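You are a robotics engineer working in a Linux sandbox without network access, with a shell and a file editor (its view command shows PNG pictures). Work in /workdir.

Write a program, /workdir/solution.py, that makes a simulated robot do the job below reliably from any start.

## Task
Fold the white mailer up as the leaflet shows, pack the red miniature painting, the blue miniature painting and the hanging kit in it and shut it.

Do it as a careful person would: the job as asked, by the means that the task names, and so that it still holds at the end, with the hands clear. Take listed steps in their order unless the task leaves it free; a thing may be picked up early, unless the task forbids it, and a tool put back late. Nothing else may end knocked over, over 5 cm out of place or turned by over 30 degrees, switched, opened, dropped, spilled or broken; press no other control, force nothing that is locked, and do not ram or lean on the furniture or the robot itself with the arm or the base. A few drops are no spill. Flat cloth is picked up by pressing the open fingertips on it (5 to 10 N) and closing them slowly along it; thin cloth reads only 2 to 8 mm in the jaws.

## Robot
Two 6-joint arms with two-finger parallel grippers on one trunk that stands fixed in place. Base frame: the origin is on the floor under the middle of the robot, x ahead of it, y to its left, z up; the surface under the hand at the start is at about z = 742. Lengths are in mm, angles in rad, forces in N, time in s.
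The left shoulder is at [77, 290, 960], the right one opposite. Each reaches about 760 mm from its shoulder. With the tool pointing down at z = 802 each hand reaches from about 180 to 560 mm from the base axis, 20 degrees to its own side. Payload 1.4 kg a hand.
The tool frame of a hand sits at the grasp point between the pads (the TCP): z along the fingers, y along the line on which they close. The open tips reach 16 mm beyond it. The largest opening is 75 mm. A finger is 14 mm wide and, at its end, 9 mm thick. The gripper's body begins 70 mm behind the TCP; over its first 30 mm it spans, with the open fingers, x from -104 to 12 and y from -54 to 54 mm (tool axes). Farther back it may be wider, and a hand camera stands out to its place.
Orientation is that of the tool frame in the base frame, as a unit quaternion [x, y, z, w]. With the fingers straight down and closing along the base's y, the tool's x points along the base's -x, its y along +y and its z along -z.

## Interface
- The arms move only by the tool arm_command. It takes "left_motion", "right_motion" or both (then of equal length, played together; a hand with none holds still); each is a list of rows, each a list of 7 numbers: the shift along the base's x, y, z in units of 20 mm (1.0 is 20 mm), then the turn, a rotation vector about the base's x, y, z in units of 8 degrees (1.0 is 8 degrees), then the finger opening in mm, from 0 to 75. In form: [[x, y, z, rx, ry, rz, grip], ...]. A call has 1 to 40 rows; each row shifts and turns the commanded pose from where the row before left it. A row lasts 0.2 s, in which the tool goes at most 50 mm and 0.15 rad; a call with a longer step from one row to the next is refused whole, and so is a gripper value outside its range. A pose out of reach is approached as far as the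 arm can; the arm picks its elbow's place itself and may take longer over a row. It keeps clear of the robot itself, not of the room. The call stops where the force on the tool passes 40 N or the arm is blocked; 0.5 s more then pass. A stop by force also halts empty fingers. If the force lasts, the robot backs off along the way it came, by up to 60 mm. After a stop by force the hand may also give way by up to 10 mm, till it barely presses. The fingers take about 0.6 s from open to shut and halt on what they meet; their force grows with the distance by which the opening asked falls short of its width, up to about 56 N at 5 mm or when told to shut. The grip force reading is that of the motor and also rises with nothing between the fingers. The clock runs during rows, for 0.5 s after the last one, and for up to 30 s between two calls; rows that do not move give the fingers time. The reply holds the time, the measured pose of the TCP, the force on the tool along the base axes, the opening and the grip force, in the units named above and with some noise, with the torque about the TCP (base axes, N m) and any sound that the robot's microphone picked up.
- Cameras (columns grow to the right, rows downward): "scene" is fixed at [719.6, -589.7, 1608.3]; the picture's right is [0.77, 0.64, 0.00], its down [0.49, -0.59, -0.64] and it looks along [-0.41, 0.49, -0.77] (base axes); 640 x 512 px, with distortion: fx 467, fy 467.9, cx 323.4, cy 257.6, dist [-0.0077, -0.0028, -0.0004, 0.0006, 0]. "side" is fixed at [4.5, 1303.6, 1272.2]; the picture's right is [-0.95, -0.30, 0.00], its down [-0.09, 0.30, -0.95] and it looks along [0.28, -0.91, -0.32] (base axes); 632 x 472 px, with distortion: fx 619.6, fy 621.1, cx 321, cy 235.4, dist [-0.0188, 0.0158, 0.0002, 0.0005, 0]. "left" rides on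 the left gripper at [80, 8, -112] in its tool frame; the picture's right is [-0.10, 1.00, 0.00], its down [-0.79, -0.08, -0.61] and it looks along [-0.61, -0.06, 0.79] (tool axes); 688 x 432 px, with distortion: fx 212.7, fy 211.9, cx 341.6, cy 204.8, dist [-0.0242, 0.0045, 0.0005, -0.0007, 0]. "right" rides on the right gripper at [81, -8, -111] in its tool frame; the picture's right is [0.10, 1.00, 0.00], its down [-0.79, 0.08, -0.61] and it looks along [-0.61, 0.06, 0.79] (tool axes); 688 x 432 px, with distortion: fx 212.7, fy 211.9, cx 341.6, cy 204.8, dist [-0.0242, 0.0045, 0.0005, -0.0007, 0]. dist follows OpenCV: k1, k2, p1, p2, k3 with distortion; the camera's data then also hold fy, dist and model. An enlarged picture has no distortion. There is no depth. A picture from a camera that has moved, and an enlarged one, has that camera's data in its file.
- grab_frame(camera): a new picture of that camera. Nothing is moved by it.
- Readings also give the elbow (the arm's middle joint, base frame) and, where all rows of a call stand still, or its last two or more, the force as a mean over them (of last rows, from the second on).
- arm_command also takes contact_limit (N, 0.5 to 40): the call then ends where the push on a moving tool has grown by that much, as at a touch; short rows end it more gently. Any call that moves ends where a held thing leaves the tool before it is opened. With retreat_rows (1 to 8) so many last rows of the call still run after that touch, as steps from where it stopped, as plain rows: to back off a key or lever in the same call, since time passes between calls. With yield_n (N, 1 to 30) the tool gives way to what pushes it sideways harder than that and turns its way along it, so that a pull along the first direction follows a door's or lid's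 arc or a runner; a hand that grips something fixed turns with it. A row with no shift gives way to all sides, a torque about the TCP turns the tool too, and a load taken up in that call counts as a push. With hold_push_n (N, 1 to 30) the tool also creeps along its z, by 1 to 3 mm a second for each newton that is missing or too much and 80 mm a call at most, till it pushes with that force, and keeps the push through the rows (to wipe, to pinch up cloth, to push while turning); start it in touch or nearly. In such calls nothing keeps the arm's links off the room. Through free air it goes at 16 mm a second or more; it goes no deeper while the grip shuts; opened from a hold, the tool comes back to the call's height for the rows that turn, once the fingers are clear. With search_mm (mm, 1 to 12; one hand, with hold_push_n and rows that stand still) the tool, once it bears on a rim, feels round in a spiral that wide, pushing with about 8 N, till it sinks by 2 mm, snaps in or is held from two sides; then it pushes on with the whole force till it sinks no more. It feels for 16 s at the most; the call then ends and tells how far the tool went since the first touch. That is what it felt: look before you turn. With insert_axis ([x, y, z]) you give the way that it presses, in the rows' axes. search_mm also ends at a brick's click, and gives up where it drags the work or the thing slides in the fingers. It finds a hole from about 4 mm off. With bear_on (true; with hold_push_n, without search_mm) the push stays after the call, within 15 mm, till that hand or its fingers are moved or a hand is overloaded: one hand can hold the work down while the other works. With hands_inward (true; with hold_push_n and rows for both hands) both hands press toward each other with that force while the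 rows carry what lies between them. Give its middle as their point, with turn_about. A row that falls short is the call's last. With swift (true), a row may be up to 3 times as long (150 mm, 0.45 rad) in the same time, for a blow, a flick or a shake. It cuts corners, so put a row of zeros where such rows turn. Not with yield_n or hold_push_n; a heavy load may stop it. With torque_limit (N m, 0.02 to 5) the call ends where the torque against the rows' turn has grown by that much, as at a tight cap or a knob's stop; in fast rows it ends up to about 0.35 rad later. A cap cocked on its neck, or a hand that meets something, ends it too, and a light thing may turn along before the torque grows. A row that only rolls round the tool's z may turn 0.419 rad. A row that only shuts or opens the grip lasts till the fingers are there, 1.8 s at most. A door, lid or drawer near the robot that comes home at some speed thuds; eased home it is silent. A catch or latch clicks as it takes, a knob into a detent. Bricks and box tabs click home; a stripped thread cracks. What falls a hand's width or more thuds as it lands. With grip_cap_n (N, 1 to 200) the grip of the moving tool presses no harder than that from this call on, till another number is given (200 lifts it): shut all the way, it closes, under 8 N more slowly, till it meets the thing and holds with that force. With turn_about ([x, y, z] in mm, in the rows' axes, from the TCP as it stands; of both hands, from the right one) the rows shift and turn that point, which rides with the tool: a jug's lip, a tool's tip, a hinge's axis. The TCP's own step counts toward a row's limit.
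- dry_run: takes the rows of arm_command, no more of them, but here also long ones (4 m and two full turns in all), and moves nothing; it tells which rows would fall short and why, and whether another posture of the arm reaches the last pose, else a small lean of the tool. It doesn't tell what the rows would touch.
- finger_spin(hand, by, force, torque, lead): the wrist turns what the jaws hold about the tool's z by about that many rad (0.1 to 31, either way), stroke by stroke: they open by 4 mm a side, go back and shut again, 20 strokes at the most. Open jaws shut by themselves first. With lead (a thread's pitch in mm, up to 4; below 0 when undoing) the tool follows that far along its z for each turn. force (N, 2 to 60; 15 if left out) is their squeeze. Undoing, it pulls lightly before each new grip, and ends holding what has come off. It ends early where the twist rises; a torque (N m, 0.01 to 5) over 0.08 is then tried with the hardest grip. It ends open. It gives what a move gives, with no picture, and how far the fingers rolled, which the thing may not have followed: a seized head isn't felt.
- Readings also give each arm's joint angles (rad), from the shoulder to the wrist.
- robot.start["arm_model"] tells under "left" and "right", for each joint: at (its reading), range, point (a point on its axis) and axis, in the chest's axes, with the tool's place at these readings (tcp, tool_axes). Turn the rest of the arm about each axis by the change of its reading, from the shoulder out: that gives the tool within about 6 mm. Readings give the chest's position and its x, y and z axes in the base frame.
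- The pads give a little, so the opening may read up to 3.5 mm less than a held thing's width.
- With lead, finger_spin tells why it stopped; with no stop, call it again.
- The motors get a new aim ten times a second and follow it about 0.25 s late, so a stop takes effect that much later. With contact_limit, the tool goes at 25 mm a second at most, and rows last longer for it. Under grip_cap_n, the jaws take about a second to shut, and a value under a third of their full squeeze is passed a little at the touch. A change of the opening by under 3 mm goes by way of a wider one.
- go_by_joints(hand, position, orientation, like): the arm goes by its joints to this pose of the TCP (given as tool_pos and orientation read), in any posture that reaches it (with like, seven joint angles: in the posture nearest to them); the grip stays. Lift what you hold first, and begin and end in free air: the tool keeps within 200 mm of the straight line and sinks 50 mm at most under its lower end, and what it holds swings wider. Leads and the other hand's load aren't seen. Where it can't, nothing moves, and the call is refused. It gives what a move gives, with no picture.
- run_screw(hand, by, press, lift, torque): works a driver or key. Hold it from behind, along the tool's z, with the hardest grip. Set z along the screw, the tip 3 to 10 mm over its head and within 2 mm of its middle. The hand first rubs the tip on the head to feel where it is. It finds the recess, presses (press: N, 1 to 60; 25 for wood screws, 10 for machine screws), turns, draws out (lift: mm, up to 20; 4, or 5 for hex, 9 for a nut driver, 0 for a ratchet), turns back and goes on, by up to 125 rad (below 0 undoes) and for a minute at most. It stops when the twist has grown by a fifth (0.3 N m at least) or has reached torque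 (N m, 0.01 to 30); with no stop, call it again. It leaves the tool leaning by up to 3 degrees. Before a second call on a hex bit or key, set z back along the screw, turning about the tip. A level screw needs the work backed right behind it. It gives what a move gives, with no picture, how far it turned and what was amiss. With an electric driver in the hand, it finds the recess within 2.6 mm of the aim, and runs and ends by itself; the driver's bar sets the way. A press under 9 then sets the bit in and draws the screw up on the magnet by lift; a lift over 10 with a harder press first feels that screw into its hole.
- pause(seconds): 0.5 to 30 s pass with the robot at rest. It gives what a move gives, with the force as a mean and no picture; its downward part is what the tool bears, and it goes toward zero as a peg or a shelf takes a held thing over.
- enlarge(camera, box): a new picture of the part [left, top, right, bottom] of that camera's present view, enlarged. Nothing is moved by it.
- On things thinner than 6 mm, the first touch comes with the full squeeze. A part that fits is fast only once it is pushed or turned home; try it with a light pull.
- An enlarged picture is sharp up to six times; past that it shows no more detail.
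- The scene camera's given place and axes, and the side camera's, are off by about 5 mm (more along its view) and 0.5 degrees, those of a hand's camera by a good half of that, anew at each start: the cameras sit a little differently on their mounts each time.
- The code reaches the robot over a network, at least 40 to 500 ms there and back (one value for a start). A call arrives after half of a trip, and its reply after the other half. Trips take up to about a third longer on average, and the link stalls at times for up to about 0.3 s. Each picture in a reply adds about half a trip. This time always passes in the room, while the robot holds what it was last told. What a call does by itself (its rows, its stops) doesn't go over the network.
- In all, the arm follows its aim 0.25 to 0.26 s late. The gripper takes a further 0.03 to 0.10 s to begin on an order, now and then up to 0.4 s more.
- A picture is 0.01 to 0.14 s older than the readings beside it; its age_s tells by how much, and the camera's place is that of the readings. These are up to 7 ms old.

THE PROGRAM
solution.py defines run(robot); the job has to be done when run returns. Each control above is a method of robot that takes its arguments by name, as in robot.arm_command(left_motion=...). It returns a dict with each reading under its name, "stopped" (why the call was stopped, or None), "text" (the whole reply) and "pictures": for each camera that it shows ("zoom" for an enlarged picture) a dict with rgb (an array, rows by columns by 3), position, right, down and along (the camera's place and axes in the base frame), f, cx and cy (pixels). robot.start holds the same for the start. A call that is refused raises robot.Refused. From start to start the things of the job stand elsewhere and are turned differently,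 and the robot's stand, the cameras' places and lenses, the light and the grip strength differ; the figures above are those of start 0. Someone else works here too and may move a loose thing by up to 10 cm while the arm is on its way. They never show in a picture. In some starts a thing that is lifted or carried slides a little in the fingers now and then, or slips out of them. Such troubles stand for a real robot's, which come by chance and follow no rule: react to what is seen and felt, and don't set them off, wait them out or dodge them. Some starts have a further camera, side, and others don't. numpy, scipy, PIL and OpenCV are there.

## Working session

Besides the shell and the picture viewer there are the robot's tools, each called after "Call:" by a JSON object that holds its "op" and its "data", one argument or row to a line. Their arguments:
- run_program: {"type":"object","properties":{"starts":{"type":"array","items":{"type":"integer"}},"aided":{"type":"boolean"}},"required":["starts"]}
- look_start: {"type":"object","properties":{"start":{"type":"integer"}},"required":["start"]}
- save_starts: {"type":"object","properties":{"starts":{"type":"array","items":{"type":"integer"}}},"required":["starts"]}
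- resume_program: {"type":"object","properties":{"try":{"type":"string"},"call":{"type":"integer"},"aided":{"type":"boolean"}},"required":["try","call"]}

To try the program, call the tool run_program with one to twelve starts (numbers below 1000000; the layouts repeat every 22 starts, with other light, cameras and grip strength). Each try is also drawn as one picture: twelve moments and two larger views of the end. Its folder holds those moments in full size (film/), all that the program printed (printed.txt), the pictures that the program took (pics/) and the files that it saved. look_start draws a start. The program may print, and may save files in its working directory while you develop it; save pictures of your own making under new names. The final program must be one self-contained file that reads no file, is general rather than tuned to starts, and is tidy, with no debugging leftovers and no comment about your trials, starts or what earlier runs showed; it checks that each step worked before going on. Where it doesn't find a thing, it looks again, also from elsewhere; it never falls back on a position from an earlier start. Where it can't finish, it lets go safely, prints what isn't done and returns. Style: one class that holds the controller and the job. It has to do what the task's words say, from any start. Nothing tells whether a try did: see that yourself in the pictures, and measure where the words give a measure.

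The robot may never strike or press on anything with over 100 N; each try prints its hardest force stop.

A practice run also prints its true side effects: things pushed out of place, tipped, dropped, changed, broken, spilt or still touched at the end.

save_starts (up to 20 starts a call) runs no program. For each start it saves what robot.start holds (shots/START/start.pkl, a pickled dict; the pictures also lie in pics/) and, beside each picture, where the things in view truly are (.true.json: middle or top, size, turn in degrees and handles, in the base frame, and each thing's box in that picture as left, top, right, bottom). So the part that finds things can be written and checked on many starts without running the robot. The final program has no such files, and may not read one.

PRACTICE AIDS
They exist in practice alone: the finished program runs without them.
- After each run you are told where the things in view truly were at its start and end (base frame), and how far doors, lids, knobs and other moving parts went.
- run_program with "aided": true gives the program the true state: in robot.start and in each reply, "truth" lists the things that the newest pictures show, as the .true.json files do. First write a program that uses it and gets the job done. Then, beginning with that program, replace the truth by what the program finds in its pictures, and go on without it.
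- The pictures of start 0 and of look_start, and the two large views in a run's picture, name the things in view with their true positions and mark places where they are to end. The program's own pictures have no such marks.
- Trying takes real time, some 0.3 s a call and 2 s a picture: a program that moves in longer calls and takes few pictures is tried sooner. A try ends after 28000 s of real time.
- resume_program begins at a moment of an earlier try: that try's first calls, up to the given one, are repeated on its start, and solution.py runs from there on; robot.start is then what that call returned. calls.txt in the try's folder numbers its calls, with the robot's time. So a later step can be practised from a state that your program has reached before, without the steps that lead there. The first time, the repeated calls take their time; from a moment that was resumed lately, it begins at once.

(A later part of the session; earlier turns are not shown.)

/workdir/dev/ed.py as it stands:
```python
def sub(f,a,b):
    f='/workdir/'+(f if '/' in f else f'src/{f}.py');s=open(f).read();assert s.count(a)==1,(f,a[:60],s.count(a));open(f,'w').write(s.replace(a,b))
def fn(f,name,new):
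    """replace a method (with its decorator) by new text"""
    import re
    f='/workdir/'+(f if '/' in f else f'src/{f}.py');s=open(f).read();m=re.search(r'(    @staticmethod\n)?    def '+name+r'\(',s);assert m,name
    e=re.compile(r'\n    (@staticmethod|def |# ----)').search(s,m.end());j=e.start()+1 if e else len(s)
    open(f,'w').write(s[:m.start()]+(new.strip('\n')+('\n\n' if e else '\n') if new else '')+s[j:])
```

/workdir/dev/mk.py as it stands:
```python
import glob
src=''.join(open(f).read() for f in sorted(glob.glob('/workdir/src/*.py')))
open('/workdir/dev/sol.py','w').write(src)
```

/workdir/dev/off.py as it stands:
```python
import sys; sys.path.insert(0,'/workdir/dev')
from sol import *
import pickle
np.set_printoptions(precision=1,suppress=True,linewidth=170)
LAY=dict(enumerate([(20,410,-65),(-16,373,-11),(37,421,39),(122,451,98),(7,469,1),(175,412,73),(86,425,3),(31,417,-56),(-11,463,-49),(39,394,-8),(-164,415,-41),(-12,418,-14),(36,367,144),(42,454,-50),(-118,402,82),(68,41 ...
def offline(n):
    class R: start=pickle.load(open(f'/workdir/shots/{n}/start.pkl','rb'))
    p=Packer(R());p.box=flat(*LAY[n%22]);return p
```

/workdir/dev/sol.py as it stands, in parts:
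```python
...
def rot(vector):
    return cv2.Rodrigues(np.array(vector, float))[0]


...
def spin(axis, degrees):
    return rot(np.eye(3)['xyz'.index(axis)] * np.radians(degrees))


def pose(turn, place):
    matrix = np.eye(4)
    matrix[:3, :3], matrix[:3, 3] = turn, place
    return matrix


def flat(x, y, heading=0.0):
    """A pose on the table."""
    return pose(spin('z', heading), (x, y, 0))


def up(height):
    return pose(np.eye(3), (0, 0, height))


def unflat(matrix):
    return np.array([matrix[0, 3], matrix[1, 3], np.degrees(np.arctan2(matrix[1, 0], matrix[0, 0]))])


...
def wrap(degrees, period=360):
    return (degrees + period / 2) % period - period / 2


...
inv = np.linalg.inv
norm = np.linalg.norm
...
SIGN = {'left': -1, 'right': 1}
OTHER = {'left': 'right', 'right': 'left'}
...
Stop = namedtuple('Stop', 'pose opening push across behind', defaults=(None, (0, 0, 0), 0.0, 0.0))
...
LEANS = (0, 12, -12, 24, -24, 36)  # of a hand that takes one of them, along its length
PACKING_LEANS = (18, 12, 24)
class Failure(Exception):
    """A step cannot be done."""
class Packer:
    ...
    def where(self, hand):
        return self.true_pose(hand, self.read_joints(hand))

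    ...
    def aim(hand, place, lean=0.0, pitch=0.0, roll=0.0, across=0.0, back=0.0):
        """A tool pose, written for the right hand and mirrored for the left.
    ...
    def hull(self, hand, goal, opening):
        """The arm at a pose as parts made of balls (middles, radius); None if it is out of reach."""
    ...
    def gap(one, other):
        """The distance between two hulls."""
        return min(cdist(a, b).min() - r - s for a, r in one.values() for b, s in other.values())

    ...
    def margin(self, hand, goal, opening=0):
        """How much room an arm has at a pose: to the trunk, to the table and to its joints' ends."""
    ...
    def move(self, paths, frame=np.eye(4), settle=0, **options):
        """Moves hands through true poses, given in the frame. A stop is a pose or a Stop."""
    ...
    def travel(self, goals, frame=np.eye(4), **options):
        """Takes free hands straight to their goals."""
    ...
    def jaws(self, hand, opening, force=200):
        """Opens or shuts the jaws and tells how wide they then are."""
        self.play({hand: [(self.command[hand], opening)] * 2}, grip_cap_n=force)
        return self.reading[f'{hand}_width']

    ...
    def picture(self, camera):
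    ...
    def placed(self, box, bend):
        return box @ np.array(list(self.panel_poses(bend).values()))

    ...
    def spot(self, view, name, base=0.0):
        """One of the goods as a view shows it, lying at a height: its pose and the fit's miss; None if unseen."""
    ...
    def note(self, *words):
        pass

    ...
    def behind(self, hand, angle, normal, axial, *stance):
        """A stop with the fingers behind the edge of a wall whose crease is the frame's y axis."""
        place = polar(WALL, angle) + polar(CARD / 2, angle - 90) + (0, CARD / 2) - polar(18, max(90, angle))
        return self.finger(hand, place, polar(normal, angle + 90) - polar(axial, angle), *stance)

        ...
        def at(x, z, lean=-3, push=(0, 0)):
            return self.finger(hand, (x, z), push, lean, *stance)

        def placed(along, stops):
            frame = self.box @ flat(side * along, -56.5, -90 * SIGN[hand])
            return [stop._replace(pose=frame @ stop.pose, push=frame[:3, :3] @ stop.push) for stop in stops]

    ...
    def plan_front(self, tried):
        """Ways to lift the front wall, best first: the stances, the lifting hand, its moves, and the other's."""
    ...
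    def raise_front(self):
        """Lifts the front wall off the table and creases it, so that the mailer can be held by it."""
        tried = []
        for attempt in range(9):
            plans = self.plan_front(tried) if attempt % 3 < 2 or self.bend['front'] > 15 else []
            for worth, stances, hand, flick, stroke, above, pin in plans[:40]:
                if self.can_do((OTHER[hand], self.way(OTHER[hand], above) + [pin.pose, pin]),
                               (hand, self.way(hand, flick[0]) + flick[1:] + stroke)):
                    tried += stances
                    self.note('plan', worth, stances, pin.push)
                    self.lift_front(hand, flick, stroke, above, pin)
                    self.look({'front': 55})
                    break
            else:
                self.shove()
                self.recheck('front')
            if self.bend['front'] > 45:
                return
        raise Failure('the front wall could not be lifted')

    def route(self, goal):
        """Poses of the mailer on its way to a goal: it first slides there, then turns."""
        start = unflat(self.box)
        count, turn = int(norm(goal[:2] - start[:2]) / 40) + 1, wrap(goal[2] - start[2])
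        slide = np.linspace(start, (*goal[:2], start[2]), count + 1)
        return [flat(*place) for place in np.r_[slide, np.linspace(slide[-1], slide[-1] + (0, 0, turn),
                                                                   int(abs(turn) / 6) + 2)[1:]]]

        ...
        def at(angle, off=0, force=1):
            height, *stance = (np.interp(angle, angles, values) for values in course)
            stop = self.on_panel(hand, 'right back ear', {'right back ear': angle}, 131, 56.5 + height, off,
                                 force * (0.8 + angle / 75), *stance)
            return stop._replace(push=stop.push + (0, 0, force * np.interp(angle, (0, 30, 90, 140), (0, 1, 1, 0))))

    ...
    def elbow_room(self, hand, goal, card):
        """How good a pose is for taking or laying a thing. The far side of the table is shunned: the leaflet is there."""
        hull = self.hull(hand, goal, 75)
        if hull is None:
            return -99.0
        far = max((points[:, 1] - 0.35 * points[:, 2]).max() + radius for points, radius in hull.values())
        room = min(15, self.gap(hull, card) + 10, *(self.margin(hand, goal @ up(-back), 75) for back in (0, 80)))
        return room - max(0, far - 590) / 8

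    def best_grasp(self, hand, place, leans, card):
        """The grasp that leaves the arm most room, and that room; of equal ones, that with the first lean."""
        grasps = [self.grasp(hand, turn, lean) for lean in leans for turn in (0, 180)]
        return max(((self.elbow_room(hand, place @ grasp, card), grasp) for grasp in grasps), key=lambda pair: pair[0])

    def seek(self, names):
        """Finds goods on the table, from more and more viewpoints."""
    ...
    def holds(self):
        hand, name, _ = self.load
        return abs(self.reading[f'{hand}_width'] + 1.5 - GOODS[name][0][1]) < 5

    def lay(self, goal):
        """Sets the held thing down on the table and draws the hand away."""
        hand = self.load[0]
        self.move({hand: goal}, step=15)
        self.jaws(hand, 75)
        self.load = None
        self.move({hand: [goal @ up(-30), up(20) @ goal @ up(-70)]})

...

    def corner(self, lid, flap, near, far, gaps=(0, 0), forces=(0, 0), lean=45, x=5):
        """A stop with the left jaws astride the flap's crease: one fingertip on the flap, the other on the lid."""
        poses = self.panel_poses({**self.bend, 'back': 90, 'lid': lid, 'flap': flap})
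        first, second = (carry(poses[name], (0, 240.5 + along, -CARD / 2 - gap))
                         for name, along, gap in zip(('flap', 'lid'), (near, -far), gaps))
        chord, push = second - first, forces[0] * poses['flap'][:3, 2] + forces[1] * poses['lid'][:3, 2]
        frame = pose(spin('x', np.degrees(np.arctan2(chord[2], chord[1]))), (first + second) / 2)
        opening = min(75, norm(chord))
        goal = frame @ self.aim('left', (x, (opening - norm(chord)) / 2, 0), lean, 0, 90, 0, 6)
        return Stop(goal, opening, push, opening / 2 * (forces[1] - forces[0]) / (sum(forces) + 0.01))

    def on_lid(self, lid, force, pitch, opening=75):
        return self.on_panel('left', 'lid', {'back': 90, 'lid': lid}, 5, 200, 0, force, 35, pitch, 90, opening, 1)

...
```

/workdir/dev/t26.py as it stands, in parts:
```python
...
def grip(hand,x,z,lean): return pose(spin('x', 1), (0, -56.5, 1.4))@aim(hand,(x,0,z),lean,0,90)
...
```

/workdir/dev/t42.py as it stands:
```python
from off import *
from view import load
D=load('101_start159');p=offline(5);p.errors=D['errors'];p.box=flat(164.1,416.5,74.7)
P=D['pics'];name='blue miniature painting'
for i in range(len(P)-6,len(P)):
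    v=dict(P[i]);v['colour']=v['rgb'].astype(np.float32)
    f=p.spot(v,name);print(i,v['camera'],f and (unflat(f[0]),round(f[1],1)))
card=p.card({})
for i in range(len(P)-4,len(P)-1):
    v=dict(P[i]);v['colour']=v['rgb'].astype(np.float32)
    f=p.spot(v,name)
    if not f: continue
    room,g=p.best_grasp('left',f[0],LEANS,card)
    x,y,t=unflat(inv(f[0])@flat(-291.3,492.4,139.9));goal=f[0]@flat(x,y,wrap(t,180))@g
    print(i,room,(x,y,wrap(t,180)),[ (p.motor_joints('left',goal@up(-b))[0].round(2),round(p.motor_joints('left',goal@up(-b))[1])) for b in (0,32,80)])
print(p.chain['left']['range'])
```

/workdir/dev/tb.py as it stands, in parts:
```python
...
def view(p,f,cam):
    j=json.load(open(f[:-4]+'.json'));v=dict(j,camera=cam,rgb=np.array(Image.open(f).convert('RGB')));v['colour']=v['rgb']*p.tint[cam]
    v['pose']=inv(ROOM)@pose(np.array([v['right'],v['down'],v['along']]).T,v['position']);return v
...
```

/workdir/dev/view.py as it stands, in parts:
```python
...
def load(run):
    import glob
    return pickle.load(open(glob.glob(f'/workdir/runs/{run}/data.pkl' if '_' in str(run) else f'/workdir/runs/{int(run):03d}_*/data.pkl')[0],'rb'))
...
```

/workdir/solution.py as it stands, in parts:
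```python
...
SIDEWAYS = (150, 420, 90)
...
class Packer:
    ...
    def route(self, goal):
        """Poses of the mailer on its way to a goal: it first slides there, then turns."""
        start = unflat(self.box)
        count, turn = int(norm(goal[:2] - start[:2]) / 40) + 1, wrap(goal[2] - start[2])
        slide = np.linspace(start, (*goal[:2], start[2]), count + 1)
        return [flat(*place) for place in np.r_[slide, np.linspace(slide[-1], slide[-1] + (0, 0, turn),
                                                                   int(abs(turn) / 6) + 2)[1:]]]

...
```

```bash
cd /workdir; cat dev/h.py; cat dev/ns.py; cat dev/view.py
```

```text
import sys,os,glob,pickle,subprocess
sys.path.insert(0,'/workdir/dev')
from sol import *
np.set_printoptions(precision=1,suppress=True,linewidth=170)
NAMES={'front wall':'front','back wall':'back','lid flap':'flap','tuck flap':'flap','lid':'lid'}
def pname(n):
    n=n.replace('white mailer','').strip()
    return NAMES.get(n,n.replace('outer wall','outer').replace('inner wall','inner').replace('wall top','top').replace('lid wing','wing'))
def sh(n): return {'front':'F','back':'B','lid':'L','flap':'T'}.get(n,''.join(w[0] for w in n.split()))
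def room(t): return inv(ROOM)@pose(spin('z',t['yaw']),[*t['centre'][:2],742])
class Dev(Packer):
    clicks=0
    KEEP=('robot','out','pics','marks')
    def __init__(s,robot,resume=None):
        s.out=open('log.txt','w',buffering=1);sys.stdout=s.out;s.pics=[];s.marks={}
        if resume:
            run,name=resume;f=glob.glob(f'/workdir/runs/{run:03d}_*/marks.pkl' if isinstance(run,int) else f'/workdir/runs/{run}*/marks.pkl')[0]
            s.marks=pickle.load(open(f,'rb'));s.__dict__.update(pickle.loads(s.marks[name]));s.robot=robot
            if not isinstance(s.adrift,set): s.adrift=set(HANDS)
            old=dict(s.reading);s.reading.update({k:v for k,v in robot.start.items() if k!='pictures'})
            print('resumed',name,s.n,[norm(np.subtract(old[h+'_tool_pos'],s.reading[h+'_tool_pos'])).round(1) for h in HANDS])
            s.marks={k:v for k,v in s.marks.items() if pickle.loads(v)['n']<=s.n}
        else:
            super().__init__(robot);s.cams=list(robot.start['pictures']);s.n=0;s.tb=None;s.tang={}
    def rebase(s,n):
        s.n=n;s.adrift=set(HANDS);s.grip={h:75 for h in HANDS};s.command={h:s.read_pose(h) for h in HANDS};s.look()
    def mark(s,name):
        s.marks[name]=pickle.dumps({k:v for k,v in s.__dict__.items() if k not in s.KEEP});print(f'== {name} call {s.n} t={s.reading["time"]}')
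        pickle.dump(s.marks,open('marks.pkl','wb'))
    def call(s,control,**a):
        r=super().call(control,**a);s.n+=1;s.last=r if control!='grab_frame' else None
        extra=[l for l in r.get('text','').split('\n') if any(w in l for w in('sound','short by','hear','click','thud'))]
        if control!='dry_run' and (r.get('stopped') or extra): print('   !!',s.n,r.get('stopped'),extra)
        if r.get('truth'):
            t=r['truth'];s.seen={pname(x['name']):x['now'] for x in t if 'now' in x};s.tang.update(s.seen)
            for x in t:
                if x['name']=='white mailer': s.tb=room(x);s.tilt=x['tilt']
            s.things={x['name']:x for x in t}
        return r
    def picture(s,camera,tag=''):
        v=super().picture(camera)
        s.pics.append(dict({k:x for k,x in v.items() if k!='colour'},tag=tag or getattr(s,'tag',''),tb=s.tb,tang=dict(s.tang),seen=getattr(s,'seen',{}),things=getattr(s,'things',{}),box=s.box,bend=dict(s.bend),hands={h:(s.where(h),s.reading[h+'_width']) for h in HANDS}))
        return v
    def note(s,*w):
        if w[0]=='reply': return
        if w[0]=='seen':
            f=w[1];s.pics[-1]['exp']=w[2]
            if s.tb is None: return print(f'   seen ev{f.evidence:.0f} s{f.share:.2f}',unflat(f.box).round(),*[f'{sh(k)}:{f.bend[k]:.0f}' for k in {'back':0,**w[2]}])
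            e=unflat(inv(getattr(s,'gauge',np.eye(4))@s.tb)@f.box);bad=[f'{sh(k)}{s.tang[k]:.0f}:{f.bend[k]-s.tang[k]:+.0f}' for k in PANELS if k in s.tang and abs(f.bend[k]-s.tang[k])>(2.5 if k=='back' else 8)]
            if bad or max(abs(e))>3 or f.share<.42: print(f'   SEEN L{s.nl} ev{f.evidence:.0f} s{f.share:.2f}',e.round(),*bad)
            return
        if len(w)==1 and isinstance(w[0],str):
            if getattr(s,'REP',1): s.rep(w[0])
            return s.see(w[0],**getattr(s,'K',dict(X=(0,0,60),size=560)))
        if len(w)==2 and isinstance(w[1],str) and w[1] in HANDS: return s.rep(w[0],[w[1]])
        print('  ',*[round(x,2) if isinstance(x,float) else x for x in w])
    def zoom(s,cam='scene',X=(40,0,50),size=400,tag=''):
        if not hasattr(s,'fixed'): s.fixed={}
        if cam not in s.fixed: s.fixed[cam]={k:x for k,x in Packer.picture(s,cam).items() if k not in('colour',)}
        p=s.fixed[cam];X=carry(s.box,X);u=s.project(p,X);w=size*p['f']/norm(X-p['pose'][:3,3])/2
        H,W=p['rgb'].shape[:2];h=w*H/W;u=np.clip(u,[w,h],[W-w,H-h])
        r=s.call('enlarge',camera=cam,box=[int(b) for b in(u[0]-w,u[1]-h,u[0]+w,u[1]+h)])
        s.pics.append(dict(rgb=list(r['pictures'].values())[0]['rgb'],tag=tag,camera=cam+'z'));s.tr(tag)
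    def close_up(s,cam,tag):
        if not hasattr(s,'fixed'): s.fixed={}
        if cam not in s.fixed: s.fixed[cam]={k:x for k,x in Packer.picture(s,cam).items() if k not in('colour',)}
        p=s.fixed[cam];X=carry(s.box,(0,50,40));u=s.project(p,X);w=680*p['f']/norm(X-p['pose'][:3,3])/2
        H,W=p['rgb'].shape[:2];h=w*H/W;u=np.clip(u,[w,h],[W-w,H-h])
        r=s.call('enlarge',camera=cam,box=[int(b) for b in(u[0]-w,u[1]-h,u[0]+w,u[1]+h)])
        v=dict(list(r['pictures'].values())[0],camera=cam)
        v['pose']=inv(ROOM)@pose(Rotation.from_matrix(np.array([v['right'],v['down'],v['along']]).T).as_matrix(),v['position'])
        s.pics.append(dict(v,tag=tag,tb=s.tb,tang=dict(s.tang),seen=getattr(s,'seen',{}),things=getattr(s,'things',{}),box=s.box,bend=dict(s.bend)))
    def tr(s,tag=''):
        if s.tb is None: return
        print(f'    #{len(s.pics)-1} {tag}',*[f'{sh(k)}={v:.0f}'+('' if k in s.seen else '?') for k,v in s.tang.items() if abs(v)>=1],'| dM',unflat(inv(s.box)@getattr(s,'gauge',np.eye(4))@s.tb),f'tilt{s.tilt}' if s.tilt else '')
    def see(s,tag='',cam='side',**k):
        if cam=='side' and 'side' not in getattr(s,'cams',['side']): cam='scene'
        if getattr(s,'BLIND',0) and tag!='look': return s.tr(tag)
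        old=dict(s.tang)
        if cam in('side','scene'):
            s.zoom(cam,tag=tag,**k);ch={sh(k):(old[k],v) for k,v in s.tang.items() if abs(v-old.get(k,v))>4}
            if ch: print('STALE',ch)
        else: s.picture(cam,tag);s.tr(tag)
    def rep(s,tag='',hands=HANDS):
        o=[]
        for h in hands:
            P=inv(s.box)@s.where(h);R=(ROOM@s.box)[:3,:3].T
            o.append(f"{h[0]}:{carry(P,(0,0,16))} l{np.degrees(np.arctan2(-SIGN[h]*P[0,2],-P[2,2])):.0f} p{np.degrees(np.arcsin(P[1,2])):.0f} F{R@np.array(s.reading[h+'_ft_force'])} w{s.reading[h+'_width']}")
        print(f"[{s.reading['time']:.0f}] {tag}",*o)
    def sync(s):
        if s.tb is not None: s.gauge=s.box@inv(s.tb)

    def look(s,expected,hands=HANDS):
        s.nl=getattr(s,'nl',0)+1;s.tag=f'L{s.nl} look';s.exp=dict(expected)
        try: super().look(expected,hands)
        finally: s.tag=''
        if s.tb is not None: s.tr('look')

    def save(s):
        pickle.dump(dict(pics=s.pics,gauge=getattr(s,'gauge',None),errors=s.errors),open('data.pkl','wb'));s.out.flush()
def main(robot,job,resume=None,cls=Dev):
    d=cls(robot,resume)
    try: job(d)
    except Exception:
        import traceback;traceback.print_exc(file=d.out)
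    finally: d.save()
import sys,glob,re
for d in sorted(glob.glob(f'/workdir/runs/{int(sys.argv[1]):03d}_*')):
    try: L=open(d+'/notes.txt').read().splitlines()
    except Exception: continue
    n=int(d.split('start')[-1]);o=[]
    prev=''
    for l in L:
        m=re.match(r'\[(\d+)\] c(\d+) ?(.*)',l)
        if not m: continue
        t=m[3]
        if t.startswith('seen'):
            a=dict(re.findall(r'([a-z ]+):(-?\d+)',t.split(']')[-1]));a={k.strip():v for k,v in a.items()}
            ev=re.search(r'ev(-?\d+) s([\d.]+)',t)
            if float(ev[2])<.3: o.append(f'(s{ev[2]} ev{ev[1]})')
            if prev=='stroked' and 'front' in a: o.append('F'+a['front'])
            if prev=='front set': o.append(f"B{a['back']}F{a['front']}")
            if prev in('back ear set','front ear set'): o.append(prev[0]+'e'+next(v for k,v in a.items() if prev[:-4] in k))
            if prev=='wing set': o.append('w'+next(v for k,v in a.items() if 'wing' in k))
            if prev=='flap set': o.append('T'+a['flap'])
            if prev.startswith('lid '): o.append(f"B{a['back']}L{a['lid']}")
            if prev=='seated': o.append('['+' '.join(v for k,v in a.items() if k!='back')+f' c{m[2]}]')
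        elif t.startswith('drag'): o.append('d')
        elif t in('shoved','flicked','nudged','squeezed'): o.append({'shoved':'SHOVE','flicked':'fl','nudged':'n','squeezed':'q'}[t])
        elif t.startswith('rocked 6'): o.append('ROCK')
        elif t.startswith('inside'): o.append('in' if 'None' not in t else 'IN?')
        elif t.startswith('parking'): o.append('P')
        prev=t
    print(n,f'L{n%22}',' '.join(o),L[-1][:6])
import sys; sys.path.insert(0,'/workdir/dev')
from lib import *
def load(run):
    import glob
    return pickle.load(open(glob.glob(f'/workdir/runs/{run}/data.pkl' if '_' in str(run) else f'/workdir/runs/{int(run):03d}_*/data.pkl')[0],'rb'))
def sheet(ims,cols=3,w=None,name='/tmp/v.png',labels=None):
    w=w or min(640,1920//cols);h=int(w*max(i.shape[0]/i.shape[1] for i in ims))
    rows=-(-len(ims)//cols);S=np.zeros((rows*h,cols*w,3),np.uint8)
    for k,im in enumerate(ims):
        im=cv2.resize(np.ascontiguousarray(im),(w,min(h,int(w*im.shape[0]/im.shape[1]))),interpolation=cv2.INTER_AREA)
        cv2.putText(im,str(labels[k] if labels else k),(4,16),0,0.55,(255,255,0),2)
        S[k//cols*h:k//cols*h+im.shape[0],k%cols*w:k%cols*w+w]=im
    cv2.imwrite(name,S[...,::-1])
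if __name__=='__main__':
    D=load(sys.argv[1]);P=D['pics']
    idx=list(range(len(P)))
    if len(sys.argv)>2 and sys.argv[2]!='all':
        a=sys.argv[2]
        idx=eval('idx['+a+']') if ':' in a else ([int(x) for x in a.split(',')] if a[0] in '-0123456789' else [i for i in idx if a in P[i]['tag'] or a==P[i].get('cam',P[i].get('camera'))])
    idx=[i for i in idx if i<len(P)]
    cols=int(sys.argv[3]) if len(sys.argv)>3 else 3
    sheet([P[i]['rgb'] for i in idx],cols,int(sys.argv[4]) if len(sys.argv)>4 else None,labels=[f"{i} {P[i]['tag']}" for i in idx])
```

```bash
cd /workdir; tail -14 runs/101_start159/log.txt | cut -c1-260; tail -12 runs/101_start159/calls.txt | cut -c1-200; cd dev; OMP_NUM_THREADS=1 python3 t42.py
```

```text
layout 5 ('pack', 1, -0.5)
   calibrated 2 [0.6 0.5] [175.4 418.5  72.8]
   leaflet (array([-334.2,  657.4,  -13. ]), array([ 93.2, 347.9,   0. ])) 0
   calibrated 17 [1.4 2.  1.6 3.1 1.2 0.9 1.4 2.1 1.8 2.5 1.2 1.5 1.6 2.1 1.6 1.4 2.3] [164.1 416.5  74.7]
   brink 232.5
   spotted red miniature painting [-279.7  317.3   72.9] 0.61 15.0
   parking 15
   spotted blue miniature painting [-291.3  492.4  139.9] 1.01 15.0
Stopped: a place is out of reach of the left hand. Not done: finding the things, lifting the front wall, standing the front and back walls up, folding the side walls, packing, folding the wings and the flap, shutting the lid.
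   !! 64 None ['right hand out of reach, approached as far as the arm can: row 10 (row 10: joint 4 at its end (1 is at the shoulder); short by 4.0 mm and 0.0 rad)']
56 159.3 s arm_command
57 161.1 s arm_command
58 161.2 s grab_frame
59 161.5 s grab_frame
60 161.7 s grab_frame
61 164.8 s go_by_joints
62 169.2 s arm_command
63 169.3 s grab_frame
64 172.2 s arm_command
65 173.1 s go_by_joints
66 173.9 s go_by_joints
67 178.4 s arm_command
28 scene (array([-280.1,  492.1,  -28.5]), np.float64(2.9))
29 left (array([-276.2,  481.4,   84.6]), np.float64(7.3))
30 left (array([-291.1,  490.1,  137.3]), np.float64(4.0))
31 right (array([-294.8,  487.6,  147.1]), np.float64(4.5))
32 scene (array([-279.9,  492.2,  -28.2]), np.float64(2.8))
33 left (array([-291. ,  492. ,  139.9]), np.float64(1.4))
30 15.0 (np.float64(1.7440092592024712), np.float64(-1.5346646166326252), np.float64(2.5977352030410827)) [(array([-0. ,  0.9,  1.3,  0.8,  1.5,  0.8]), 0), (array([-0. ,  0.9,  1.3,  0.9,  1.5,  0.8]), 0), (array([-0. ,  0.8,  1.2,  1.1,  1.5,  0.8]), 0)]
31 15.0 (np.float64(-0.3774226244533452), np.float64(-5.951573417446866), np.float64(-7.248090436076993)) [(array([-0. ,  0.9,  1.3,  0.8,  1.5,  0.8]), 0), (array([-0. ,  0.9,  1.3,  0.9,  1.5,  0.8]), 0), (array([-0. ,  0.8,  1.2,  1.1,  1.5,  0.8]), 0)]
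32 15.0 (np.float64(-10.146265108519515), np.float64(-5.194121755262586), np.float64(-11.851984930460617)) [(array([-0. ,  0.9,  1.3,  0.8,  1.5,  0.8]), 0), (array([-0. ,  0.9,  1.3,  0.9,  1.5,  0.8]), 0), (array([-0. ,  0.8,  1.2,  1.1,  1.5,  0.8]), 0)]
[[-2.6  3. ]
 [-1.5  2.1]
 [ 0.   3.1]
 [-1.5  1.5]
 [ 0.   3.1]
 [-2.1  2.1]]
```

```bash
cd /workdir/dev; cat > t43.py <<'E'
from off import *
from view import load
D=load('101_start159');p=offline(5);p.errors=D['errors'];p.box=flat(164.1,416.5,74.7)
v=D['pics'][33];print(v['joints'].round(2).tolist());H=v['hands']['left'][0];print(H.round(2))
# heading of the long side as the hand had it
print(np.degrees(np.arctan2(H[1,0],H[0,0])))
E
OMP_NUM_THREADS=1 python3 t43.py
```

```text
[0.16, 0.63, 1.5, 0.97, 1.52, -1.93]
[[  -0.9    0.5    0.  -279.7]
 [   0.5    0.9    0.   493.4]
 [  -0.     0.    -1.   110.8]
 [   0.     0.     0.     1. ]]
153.01223570178408
```

```bash
cd /workdir/dev; cat > e5.py <<'E'
from ed import *
sub('e_fold',"count, turn = int(norm(goal[:2] - start[:2]) / 40) + 1, wrap(goal[2] - start[2])","count, turn = int(norm(goal[:2] - start[:2]) / 40) + 1, goal[2] - start[2]")
sub('e_fold','''"""Poses of the mailer on its way to a goal: it first slides there, then turns."""''','''"""Poses of the mailer on its way to a goal: it slides there, then turns with its front toward the robot."""''')
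sub('e_fold',"""            plans = self.plan_front(tried) if attempt % 3 < 2 or self.bend['front'] > 15 else []
""","""            handy = attempt % 3 < 2 and -128 < unflat(self.box)[2] < 168
            plans = self.plan_front(tried) if handy or self.bend['front'] > 15 else []
""")
sub('e_goods',"""        room = min(15, self.gap(hull, card) + 10, *(self.margin(hand, goal @ up(-back), 75) for back in (0, 80)))
""","""        gap = self.gap(hull, card) + (10 if self.bend['back'] < 45 else 0)
        room = min(15, gap, *(self.margin(hand, goal @ up(-back), 75) for back in (0, 80)))
""")
fn('e_goods','pick','''
    def aside(self, goal):
        """A pose moved sideways as far as the hand needs for turning beside the standing mailer."""
        x = (goal - self.box)[0, 3]
        return flat(np.sign(x) * max(0, 290 - abs(x)), 0) @ goal if self.bend['back'] > 45 else goal

    def take(self, hand, name, grasp):
        """Grips one of the goods from just above it, and tells whether it comes up with the hand."""
        goal = self.goods[name] @ grasp
        self.move({hand: goal @ up(-32)}, settle=1)
        self.move({hand: goal}, step=12)
        self.jaws(hand, 0, 25)
        self.load = hand, name, grasp
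        self.move({hand: up(20) @ goal}, step=12)
        if not self.holds():
            self.lay(goal)
        return self.load is not None

    def pick(self, name, packing):
        """Picks up one of the goods. Tells the hand, the grasp, and whether that is one for packing it."""
        card = self.card({})
        for _ in range(7):
            place, taken = self.goods[name], False
            hand = 'left' if place[0, 3] < self.box[0, 3] else 'right'
            room, grasp = self.best_grasp(hand, place, PACKING_LEANS, card)
            if not packing or room < 4:
                grasp = self.best_grasp(hand, place, LEANS, card)[1]
            above = up(10) @ place @ grasp @ up(-80)
            self.travel({hand: (self.aside(above), 75)})
            if self.aside(above)[0, 3] != above[0, 3]:
                self.move({hand: above})
            fit = self.spot(self.picture(hand), name)
            if fit and fit[1] < 4:
                x, y, turn = unflat(inv(place) @ fit[0])
                self.goods[name] = place @ flat(x, y, wrap(turn, 180))
                self.note('spotted', name, unflat(fit[0]), fit[1], room)
                play = 25 if self.hull(hand, self.goods[name] @ grasp, 75) else 4
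                taken = np.hypot(x, y) < 25 and abs(wrap(turn, 180)) < play and self.take(hand, name, grasp)
            here = self.where(hand)
            if self.aside(here)[0, 3] != here[0, 3]:
                self.move({hand: self.aside(here)})
            if taken:
                return hand, grasp, packing and room >= 4
            if not fit or fit[1] >= 4:
                self.seek([name])
        raise Failure(f'the {name} could not be picked up')
''')
E
python3 e5.py; python3 mk.py; python3 final.py /tmp/f.py; awk 'length>120{print FILENAME":"FNR": "$0}' ../src/*.py; python3 -m pyflakes /tmp/f.py 2>&1 | head
```

```text
1723 lines; long: 16
../src/b_ctl.py:211:                     self.command[hand] = pose(rot(twist) @ self.command[hand][:3, :3], self.command[hand][:3, 3] + shift)
../src/c_eye.py:100:         """The edges and creases that a view must show; `clear` are the edges of broad faces with no card behind them."""
../src/c_eye.py:256:             step = np.abs((slope * outward).sum(-1)) - np.abs(slope[..., 0] * outward[:, 1] - slope[..., 1] * outward[:, 0])
../src/c_eye.py:276:                 return box @ flat(*change[:3]), {**bend, **{name: bend[name] + more for name, more in zip(names, change[3:])}}
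../src/c_eye.py:318:         for patch in sorted(cv2.findContours(mask, cv2.RETR_EXTERNAL, cv2.CHAIN_APPROX_SIMPLE)[0], key=cv2.contourArea)[-4:]:
../src/c_eye.py:323:             if depth < 0 or abs(x) > 640 or not 150 < y < 720 or cv2.contourArea(patch) * (depth / view['f']) ** 2 < 700:
../src/d_cal.py:104:             self.note('leaflet', leaflet is not None and (unflat(leaflet), carry(inv(self.box) @ leaflet, (210, 0, 0))), len(points))
../src/e_fold.py:80:         stroke = placed(60, [at(85, 60, 8), at(85, 25, 8), at(82, 8, 8)] + [self.behind(hand, *stop, *stance) for stop in (
../src/e_fold.py:275:         for stop in ((60, 0, 0, 5), (78, 2.5, 2, 3), (97, 5, 3.5, 5), (120, 6, 3, 12), (145, 7, 2, 18), (168, 8.5, 1, 20)):
../src/e_fold.py:279:         self.move({'right': [self.behind('right', *stop, 15, 0) for stop in ((140, 3, 0, 18), (110, 1, 0, 12), (80, 0, 0, 5))]
../src/e_fold.py:307:         return Stop(self.aim(hand, middle, lean, pitch, roll, across), opening, -push * normal * (SIGN[hand], 1, 1), across)
../src/e_fold.py:365:         self.move({hand: [at(start)] + [at(angle) for angle in angles[1:] if angle > start]}, self.box, step=12, turn=.1)
../src/e_fold.py:430:             return Stop(self.aim(hand, (x, -8, z), lean, 22, 0, across), opening, (SIGN[hand] * push[0], 0, push[1]), across)
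../src/e_fold.py:436:             self.move({OTHER[hand]: [grip, up(1) @ edge @ pose(spin('y', -10 * SIGN[hand]), (0, 0, 0)) @ inv(edge) @ grip]},
../src/e_goods.py:9:         """How good a pose is for taking or laying a thing. The far side of the table is shunned: the leaflet is there."""
../src/f_lid.py:112:         stops += [self.corner(*stop) for stop in ((5, 120, 50, 32, (0, 5), (5.5, 0)), (22, 128, 49, 38, (0, 0), (6, 4.5)),
../src/f_lid.py:113:                                                   (38, 128, 47, 43, (0, 0), (6, 4)), (52, 128, 43, 45, (0, 0), (6, 4.5)),
../src/f_lid.py:115:         for number, stop in enumerate(stops + [self.on_lid(69, 4, 20, 60), self.on_lid(79, 4, 8), self.on_lid(85, 5, 4)]):
python3.13: No module named pyflakes
```

```bash
cd /workdir/dev; cat > e6.py <<'E'
from ed import *
fn('e_goods','aside','')
fn('e_goods','pick','''
    def pick(self, name, packing):
        """Picks up one of the goods. Tells the hand, the grasp, and whether that is one for packing it.

        Close to the standing mailer, the hand comes and goes sideways and does its turning farther out.
        """
        card = self.card({})
        for _ in range(7):
            place, taken = self.goods[name], False
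            hand = 'left' if place[0, 3] < self.box[0, 3] else 'right'
            room, grasp = self.best_grasp(hand, place, PACKING_LEANS, card)
            if not packing or room < 4:
                grasp = self.best_grasp(hand, place, LEANS, card)[1]
            above = up(10) @ place @ grasp @ up(-80)
            aside = SIGN[hand] * max(0, 330 - abs((place - self.box)[0, 3])) if packing else 0
            self.travel({hand: (flat(aside, 0) @ above, 75)})
            if aside:
                self.move({hand: above})
            fit = self.spot(self.picture(hand), name)
            seen = fit and fit[1] < 4
            if seen:
                x, y, turn = unflat(inv(place) @ fit[0])
                self.goods[name] = place @ flat(x, y, wrap(turn, 180))
                self.note('spotted', name, unflat(fit[0]), fit[1], room)
                play = 25 if self.hull(hand, self.goods[name] @ grasp, 75) else 4
                taken = np.hypot(x, y) < 25 and abs(wrap(turn, 180)) < play and self.take(hand, name, grasp)
            if aside:
                self.move({hand: flat(aside, 0) @ self.where(hand)})
            if taken:
                return hand, grasp, packing and room >= 4
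            if not seen:
                self.seek([name])
        raise Failure(f'the {name} could not be picked up')
''')
sub('e_goods','''"""How good a pose is for taking or laying a thing. The far side of the table is shunned: the leaflet is there."""''',
 '''"""How good a pose is for taking or laying a thing; the table's far side, with the leaflet, is shunned."""''')
sub('b_ctl',"""                    self.command[hand] = pose(rot(twist) @ self.command[hand][:3, :3], self.command[hand][:3, 3] + shift)
                    self.grip[hand] = row[6]
""","""                    last = self.command[hand]
                    self.command[hand], self.grip[hand] = pose(rot(twist) @ last[:3, :3], last[:3, 3] + shift), row[6]
""")
sub('c_eye','''"""The edges and creases that a view must show; `clear` are the edges of broad faces with no card behind them."""''',
 '''"""The edges and creases that a view must show; `clear` are edges of broad faces with no card behind them."""''')
sub('c_eye',"""            step = np.abs((slope * outward).sum(-1)) - np.abs(slope[..., 0] * outward[:, 1] - slope[..., 1] * outward[:, 0])
""","""            step = np.abs((slope * outward).sum(-1)) - np.abs((slope * outward[:, ::-1] * (1, -1)).sum(-1))
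""")
sub('c_eye',"""                return box @ flat(*change[:3]), {**bend, **{name: bend[name] + more for name, more in zip(names, change[3:])}}
""","""                creases = {name: bend[name] + more for name, more in zip(names, change[3:])}
                return box @ flat(*change[:3]), {**bend, **creases}
""")
sub('c_eye',"""        for patch in sorted(cv2.findContours(mask, cv2.RETR_EXTERNAL, cv2.CHAIN_APPROX_SIMPLE)[0], key=cv2.contourArea)[-4:]:
""","""        patches = cv2.findContours(mask, cv2.RETR_EXTERNAL, cv2.CHAIN_APPROX_SIMPLE)[0]
        for patch in sorted(patches, key=cv2.contourArea)[-4:]:
""")
sub('c_eye',"""            if depth < 0 or abs(x) > 640 or not 150 < y < 720 or cv2.contourArea(patch) * (depth / view['f']) ** 2 < 700:
""","""            area = cv2.contourArea(patch) * (depth / view['f']) ** 2
            if depth < 0 or abs(x) > 640 or not 150 < y < 720 or area < 700:
""")
sub('e_fold',"""        stroke = placed(60, [at(85, 60, 8), at(85, 25, 8), at(82, 8, 8)] + [self.behind(hand, *stop, *stance) for stop in (
            (22, 0, 3, 8), (45, 2.4, 3, 10), (70, 3.4, 1, 12), (95, 5, 1, 15), (108, 6, 2, 15), (85, 2, 0, 15),
            (50, 0, 0, 12))] + [at(60, 110, 8)])
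""","""        bending = ((22, 0, 3, 8), (45, 2.4, 3, 10), (70, 3.4, 1, 12), (95, 5, 1, 15), (108, 6, 2, 15), (85, 2, 0, 15),
                   (50, 0, 0, 12))
        stroke = placed(60, [at(85, 60, 8), at(85, 25, 8), at(82, 8, 8)]
                        + [self.behind(hand, *stop, *stance) for stop in bending] + [at(60, 110, 8)])
""")
sub('e_fold',"""        for stop in ((60, 0, 0, 5), (78, 2.5, 2, 3), (97, 5, 3.5, 5), (120, 6, 3, 12), (145, 7, 2, 18), (168, 8.5, 1, 20)):
""","""        for stop in ((60, 0, 0, 5), (78, 2.5, 2, 3), (97, 5, 3.5, 5), (120, 6, 3, 12), (145, 7, 2, 18),
                     (168, 8.5, 1, 20)):
""")
sub('e_fold',"""        self.move({'right': [self.behind('right', *stop, 15, 0) for stop in ((140, 3, 0, 18), (110, 1, 0, 12), (80, 0, 0, 5))]
                   + [self.aim('right', (30, 0, 120), 5, 15)]}, crease)
""","""        easing = [self.behind('right', *stop, 15, 0) for stop in ((140, 3, 0, 18), (110, 1, 0, 12), (80, 0, 0, 5))]
        self.move({'right': easing + [self.aim('right', (30, 0, 120), 5, 15)]}, crease)
""")
sub('e_fold',"""        return Stop(self.aim(hand, middle, lean, pitch, roll, across), opening, -push * normal * (SIGN[hand], 1, 1), across)
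""","""        goal = self.aim(hand, middle, lean, pitch, roll, across)
        return Stop(goal, opening, -push * normal * (SIGN[hand], 1, 1), across)
""")
sub('e_fold',"""        self.move({hand: [at(start)] + [at(angle) for angle in angles[1:] if angle > start]}, self.box, step=12, turn=.1)
""","""        self.move({hand: [at(start)] + [at(angle) for angle in angles[1:] if angle > start]},
                  self.box, step=12, turn=.1)
""")
sub('e_fold',"""            return Stop(self.aim(hand, (x, -8, z), lean, 22, 0, across), opening, (SIGN[hand] * push[0], 0, push[1]), across)
""","""            goal = self.aim(hand, (x, -8, z), lean, 22, 0, across)
            return Stop(goal, opening, (SIGN[hand] * push[0], 0, push[1]), across)
""")
sub('e_fold',"""            self.move({OTHER[hand]: [grip, up(1) @ edge @ pose(spin('y', -10 * SIGN[hand]), (0, 0, 0)) @ inv(edge) @ grip]},
                      turn=.06)
""","""            tipped = up(1) @ edge @ pose(spin('y', -10 * SIGN[hand]), (0, 0, 0)) @ inv(edge) @ grip
            self.move({OTHER[hand]: [grip, tipped]}, turn=.06)
""")
sub('f_lid',"""        stops += [self.corner(*stop) for stop in ((5, 120, 50, 32, (0, 5), (5.5, 0)), (22, 128, 49, 38, (0, 0), (6, 4.5)),
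                                                  (38, 128, 47, 43, (0, 0), (6, 4)), (52, 128, 43, 45, (0, 0), (6, 4.5)),
                                                  (64, 126, 37, 45, (0, 0), (6, 5)))]
        for number, stop in enumerate(stops + [self.on_lid(69, 4, 20, 60), self.on_lid(79, 4, 8), self.on_lid(85, 5, 4)]):
            self.move({'left': stop}, self.box, step=10, turn=.08)
            self.note(f'lid {number}')
""","""        stops += [self.corner(*stop) for stop in ((5, 120, 50, 32, (5.5, 0), (0, 5)), (22, 128, 49, 38, (6, 4.5)),
                                                  (38, 128, 47, 43, (6, 4)), (52, 128, 43, 45, (6, 4.5)),
                                                  (64, 126, 37, 45, (6, 5)))]
        stops += [self.on_lid(69, 4, 20, 60), self.on_lid(79, 4, 8), self.on_lid(85, 5, 4)]
        for stop in stops:
            self.move({'left': stop}, self.box, step=10, turn=.08)
        self.note('lid down')
""")
sub('f_lid',"def corner(self, lid, flap, near, far, gaps=(0, 0), forces=(0, 0), lean=45, x=5):","def corner(self, lid, flap, near, far, forces, gaps=(0, 0)):")
sub('f_lid',"self.aim('left', (x, (opening - norm(chord)) / 2, 0), lean, 0, 90, 0, 6)","self.aim('left', (5, (opening - norm(chord)) / 2, 0), 45, 0, 90, 0, 6)")
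E
python3 e6.py; python3 mk.py; python3 final.py /tmp/f.py; awk 'length>120{print FILENAME":"FNR": "$0}' /tmp/f.py
cat > unused.py <<'E'
import ast,sys,re
s=open(sys.argv[1]).read();t=ast.parse(s)
for n in ast.walk(t):
    if isinstance(n,ast.FunctionDef):
        if len(re.findall(r'\b'+n.name+r'\b',s))<2: print('unused fn',n.name)
        st={x.id for x in ast.walk(n) if isinstance(x,ast.Name) and isinstance(x.ctx,ast.Store)}|{a.arg for a in n.args.args}
        ld={x.id for x in ast.walk(n) if isinstance(x,ast.Name) and isinstance(x.ctx,ast.Load)}
        if st-ld-{'_'}: print(n.name,st-ld-{'_'})
for n in t.body:
    if isinstance(n,ast.Assign):
        for x in ast.walk(n.targets[0]):
            if isinstance(x,ast.Name) and len(re.findall(r'\b'+x.id+r'\b',s))<2: print('unused const',x.id)
E
python3 unused.py /tmp/f.py; grep -n "'''\|#" /tmp/f.py | wc -l
```

```text
1731 lines; long: 0
unused fn run
unused fn __init__
35
```

```bash
cd /workdir; for d in runs/*; do n=${d##*start}; if [ $((n%22)) -eq 4 ]; then echo $d; fi; done; cat dev/x96.py; echo ------; cat dev/x98.py; echo -----; cat dev/x99.py; echo ----; cat dev/x93.py; ls shots/4 shots/4/pics
```

```text
runs/084_start26
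runs/089_start48
runs/090_start4
runs/091_start4
runs/092_start4
runs/093_start4
runs/096_start4
runs/099_start26
import sys; sys.path.insert(0,'/workdir/dev')
from h import *
class D(Dev):
    def tr(s,tag=''):
        L=s.things.get('leaflet')
        if L: P=room(L)@flat(0,-96.5)
        print('      ',tag,'box',unflat(s.tb),L and ('leaf',unflat(P),L.get('tilt'),'corner',carry(inv(s.tb)@P,(210,0,0))[:2]),{sh(k):v for k,v in s.tang.items() if abs(v)>.8})
def run(robot): main(robot,job,cls=D)
def job(d):
    d.K=dict(X=(-140,220,60),size=520,cam='scene')
    for h in HANDS: d.anchor(h)
    views=d.view_blank([((190, 400, 220), 0, 20, 0)])
    leaflet=d.search_leaflet(views)
    leaflet=d.tb@inv(d.box)@leaflet;d.box=d.tb;d.errors={h:np.zeros(24) for h in HANDS}
    far=d.reading['chest position'] is None;print(unflat(leaflet),carry(inv(d.box)@leaflet,(210,0,0)))
    def bar(tip,off=0,push=0):
        turn=spin('x',-tip)
        x,y,z=carry(leaflet,turn@((160,.486*185-193-off,185))+(0,193,0))
        return Stop(d.aim('left',(-x,y,z),5,78,90),0,(0,push,0))
    goal=d.standing('right',(-60,40) if far else (-55,100),42,20,45)
    above,pin=d.pinning('right',goal);print(pin.push)
    d.travel({'left':bar(0,30)});d.travel({'right':(above,0)});d.note('near')
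    d.move({'right':[up(10)@goal,up(-6)@goal,pin]},step=12);d.note('pinned')
    for tip,f in((0,2),(4,4),(8,5),(12,6),(16,6),(8,2),(0,0)):
        try: d.move({'left':bar(tip,0,f),'right':pin._replace(push=(0,-f/2,pin.push[2]))},step=6)
        except Failure as e: print(e)
        d.note(f'tip{tip}')
    d.move({'right':[goal,up(60)@goal],'left':bar(0,40).pose});d.note('off')
    views=d.view_blank([((190, 400, 220), 0, 20, 0)]);leaflet=d.search_leaflet(views)
    print(unflat(leaflet),carry(inv(d.box)@leaflet,(210,0,0)),len(d.caught(leaflet,4)));d.tr()
------
import sys; sys.path.insert(0,'/workdir/dev')
from h import *
class D(Dev):
    def tr(s,tag=''):
        L=s.things.get('leaflet')
        if L: P=room(L)@flat(0,-96.5)
        print('      box',unflat(s.tb),*(('leaf',unflat(P),L.get('tilt'),'corner',carry(inv(s.tb)@P,(210,0,0))[:2]) if L else ()),{sh(k):v for k,v in s.tang.items() if abs(v)>.9})
def run(robot): main(robot,job,cls=D)
def job(d):
    d.K=dict(X=(-260,260,90),size=620,cam='scene')
    import os;V=int(abs(d.robot.start['left_tool_pos'][0])*10)%3
    for h in HANDS: d.anchor(h)
    views=d.view_blank([((190, 400, 220), 0, 20, 0)])
    leaflet=d.search_leaflet(views)
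    H=(185,230,185)[V]
    print('V',V,unflat(leaflet),carry(inv(d.box)@leaflet,(210,0,0)))
    def bar(tip,off=0,push=0):
        turn=spin('x',-tip)
        x,y,z=carry(leaflet,turn@((170,.486*H-193-off,H))+(0,193,0))
        return Stop(d.aim('left',(-x,y,z),5,78,90),0,(0,push,0))
    goal=d.standing('right',(-55,100),35,20,45)
    above,pin=d.pinning('right',goal);print(pin.push);F=-pin.push[2]*.8
    if V==2: goal=up(-3)@d.standing('right',(-35,90),30,0,0)@flat(0,0,0)
    op=75 if V==2 else 0
    if V==2: goal=up(2)@d.aim('right',(*carry(d.box,(-35,90,0))[:2],CARD),30,20,60)
    d.travel({'left':bar(0,30)});d.travel({'right':(up(40)@goal,op)})
    d.move({'right':[up(10)@goal,up(-6)@goal,Stop(goal,None,(0,0,-F))]},step=12);d.note('pinned')
    for tip,f in((0,1),(1,2.5),(2,3.5),(4,4),(6,4.5),(8,5),(10,5),(4,1)):
        try: d.move({'left':bar(tip,0,f),'right':Stop(goal,None,(0,-f/2,-F))},step=6)
        except Failure as e: print(e)
        d.note(f'tip{tip}')
    d.move({'right':[goal,up(60)@goal],'left':bar(0,40).pose});d.note('off')
-----
import sys; sys.path.insert(0,'/workdir/dev')
from h import *
class D(Dev):
    REP=0
    def tr(s,tag=''):
        L=s.things.get('leaflet')
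        if L: P=room(L)@flat(0,-96.5)
        print(f'  [{s.reading["time"]:.0f}]',tag,'box',unflat(s.tb),*(('leaf',unflat(P),'corner',carry(inv(s.tb)@P,(210,0,0))[:2]) if L else ()),{sh(k):v for k,v in s.tang.items() if abs(v)>1.5})
def run(robot): main(robot,job,cls=D)
def job(d):
    d.BLIND=1
    for h in HANDS: d.anchor(h)
    d.free_blank(); d.rest(); d.picture('scene'); d.tr('end')
----
import sys; sys.path.insert(0,'/workdir/dev')
from h import *
class D(Dev):
    def tr(s,tag=''):
        L=s.things.get('leaflet')
        if L: P=room(L)@flat(0,-96.5)
        print('      ',tag,'box',unflat(s.tb),L and ('leaf',unflat(P),'corner',carry(inv(s.tb)@P,(210,0,0))[:2]),{sh(k):v for k,v in s.tang.items() if abs(v)>.8})
def run(robot): main(robot,job,cls=D)
def job(d):
    d.K=dict(X=(-60,120,20),size=600)
    d.BLIND=1
    for h in HANDS: d.anchor(h)
    views=d.view_blank([((190, 400, 220), 0, 20, 0)])
    print([v['camera'] for v in views])
    leaflet=d.search_leaflet(views)
    leaflet=d.tb@inv(d.box)@leaflet;d.box=d.tb;d.errors={h:np.zeros(24) for h in HANDS}
    points=d.caught(leaflet,10);along=min(180,points[points[:,1]<points[:,1].min()+15,0].mean())
    def bar(y,push=0):
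        x,y,_=carry(leaflet,(along,y,0))
        return Stop(d.aim('left',(-x,y,28),15,50,90),0,(0,push,0))
    goal=d.standing('right',(40,20),50,0,45)
    above,pin=d.pinning('right',goal);print(pin.push)
    d.travel({'left':bar(-30),'right':(above,0)});d.note('near')
    d.move({'right':[up(10)@goal,up(-6)@goal,pin]},step=12);d.note('pinned')
    for y,f in((5,0),(20,4),(35,6),(50,8)):
        d.move({'left':bar(y,f)},step=6);d.note(f'push{y}')
    way=np.array([35,-45.])
    for share in(0,.5,1):
        d.move({'right':Stop(flat(*way*share)@goal,None,(*way*10/norm(way),-14))},step=8);d.note('pull')
    d.move({'right':[flat(*way)@goal,up(60)@flat(*way)@goal],'left':up(40)@bar(-30).pose});d.note('off')
    views=d.view_blank([((190, 400, 220), 0, 20, 0)]);leaflet=d.search_leaflet(views)
    print(unflat(leaflet),carry(inv(d.box)@leaflet,(210,0,0)),len(d.caught(leaflet,4)));d.tr()
    d.call('pause',seconds=10);d.tr()
shots/4:
pics
start.pkl

shots/4/pics:
000_left.json
000_left.png
000_left.true.json
000_right.json
000_right.png
000_right.true.json
000_scene.json
000_scene.png
000_scene.true.json
000_side.json
000_side.png
000_side.true.json
```

```bash
cd /workdir; python3 dev/final.py -n; python3 -c "import ast;ast.parse(open('solution.py').read())"; cd dev; OMP_NUM_THREADS=1 python3 - <<'E'
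from off import *
p=offline(3)
s=p.corner(5,120,50,32,(5.5,0),(0,5));print(s.pose[:3,3],s.opening,s.push)
print([unflat(x)[2].round() for x in p.route(np.array(SIDEWAYS,float))])
E
```

```text
[-12.1  31.7 171.1] 51.065958667209266 [ 0.   3.2 -4.5]
[np.float64(98.0), np.float64(98.0), np.float64(98.0), np.float64(94.0), np.float64(90.0)]
```

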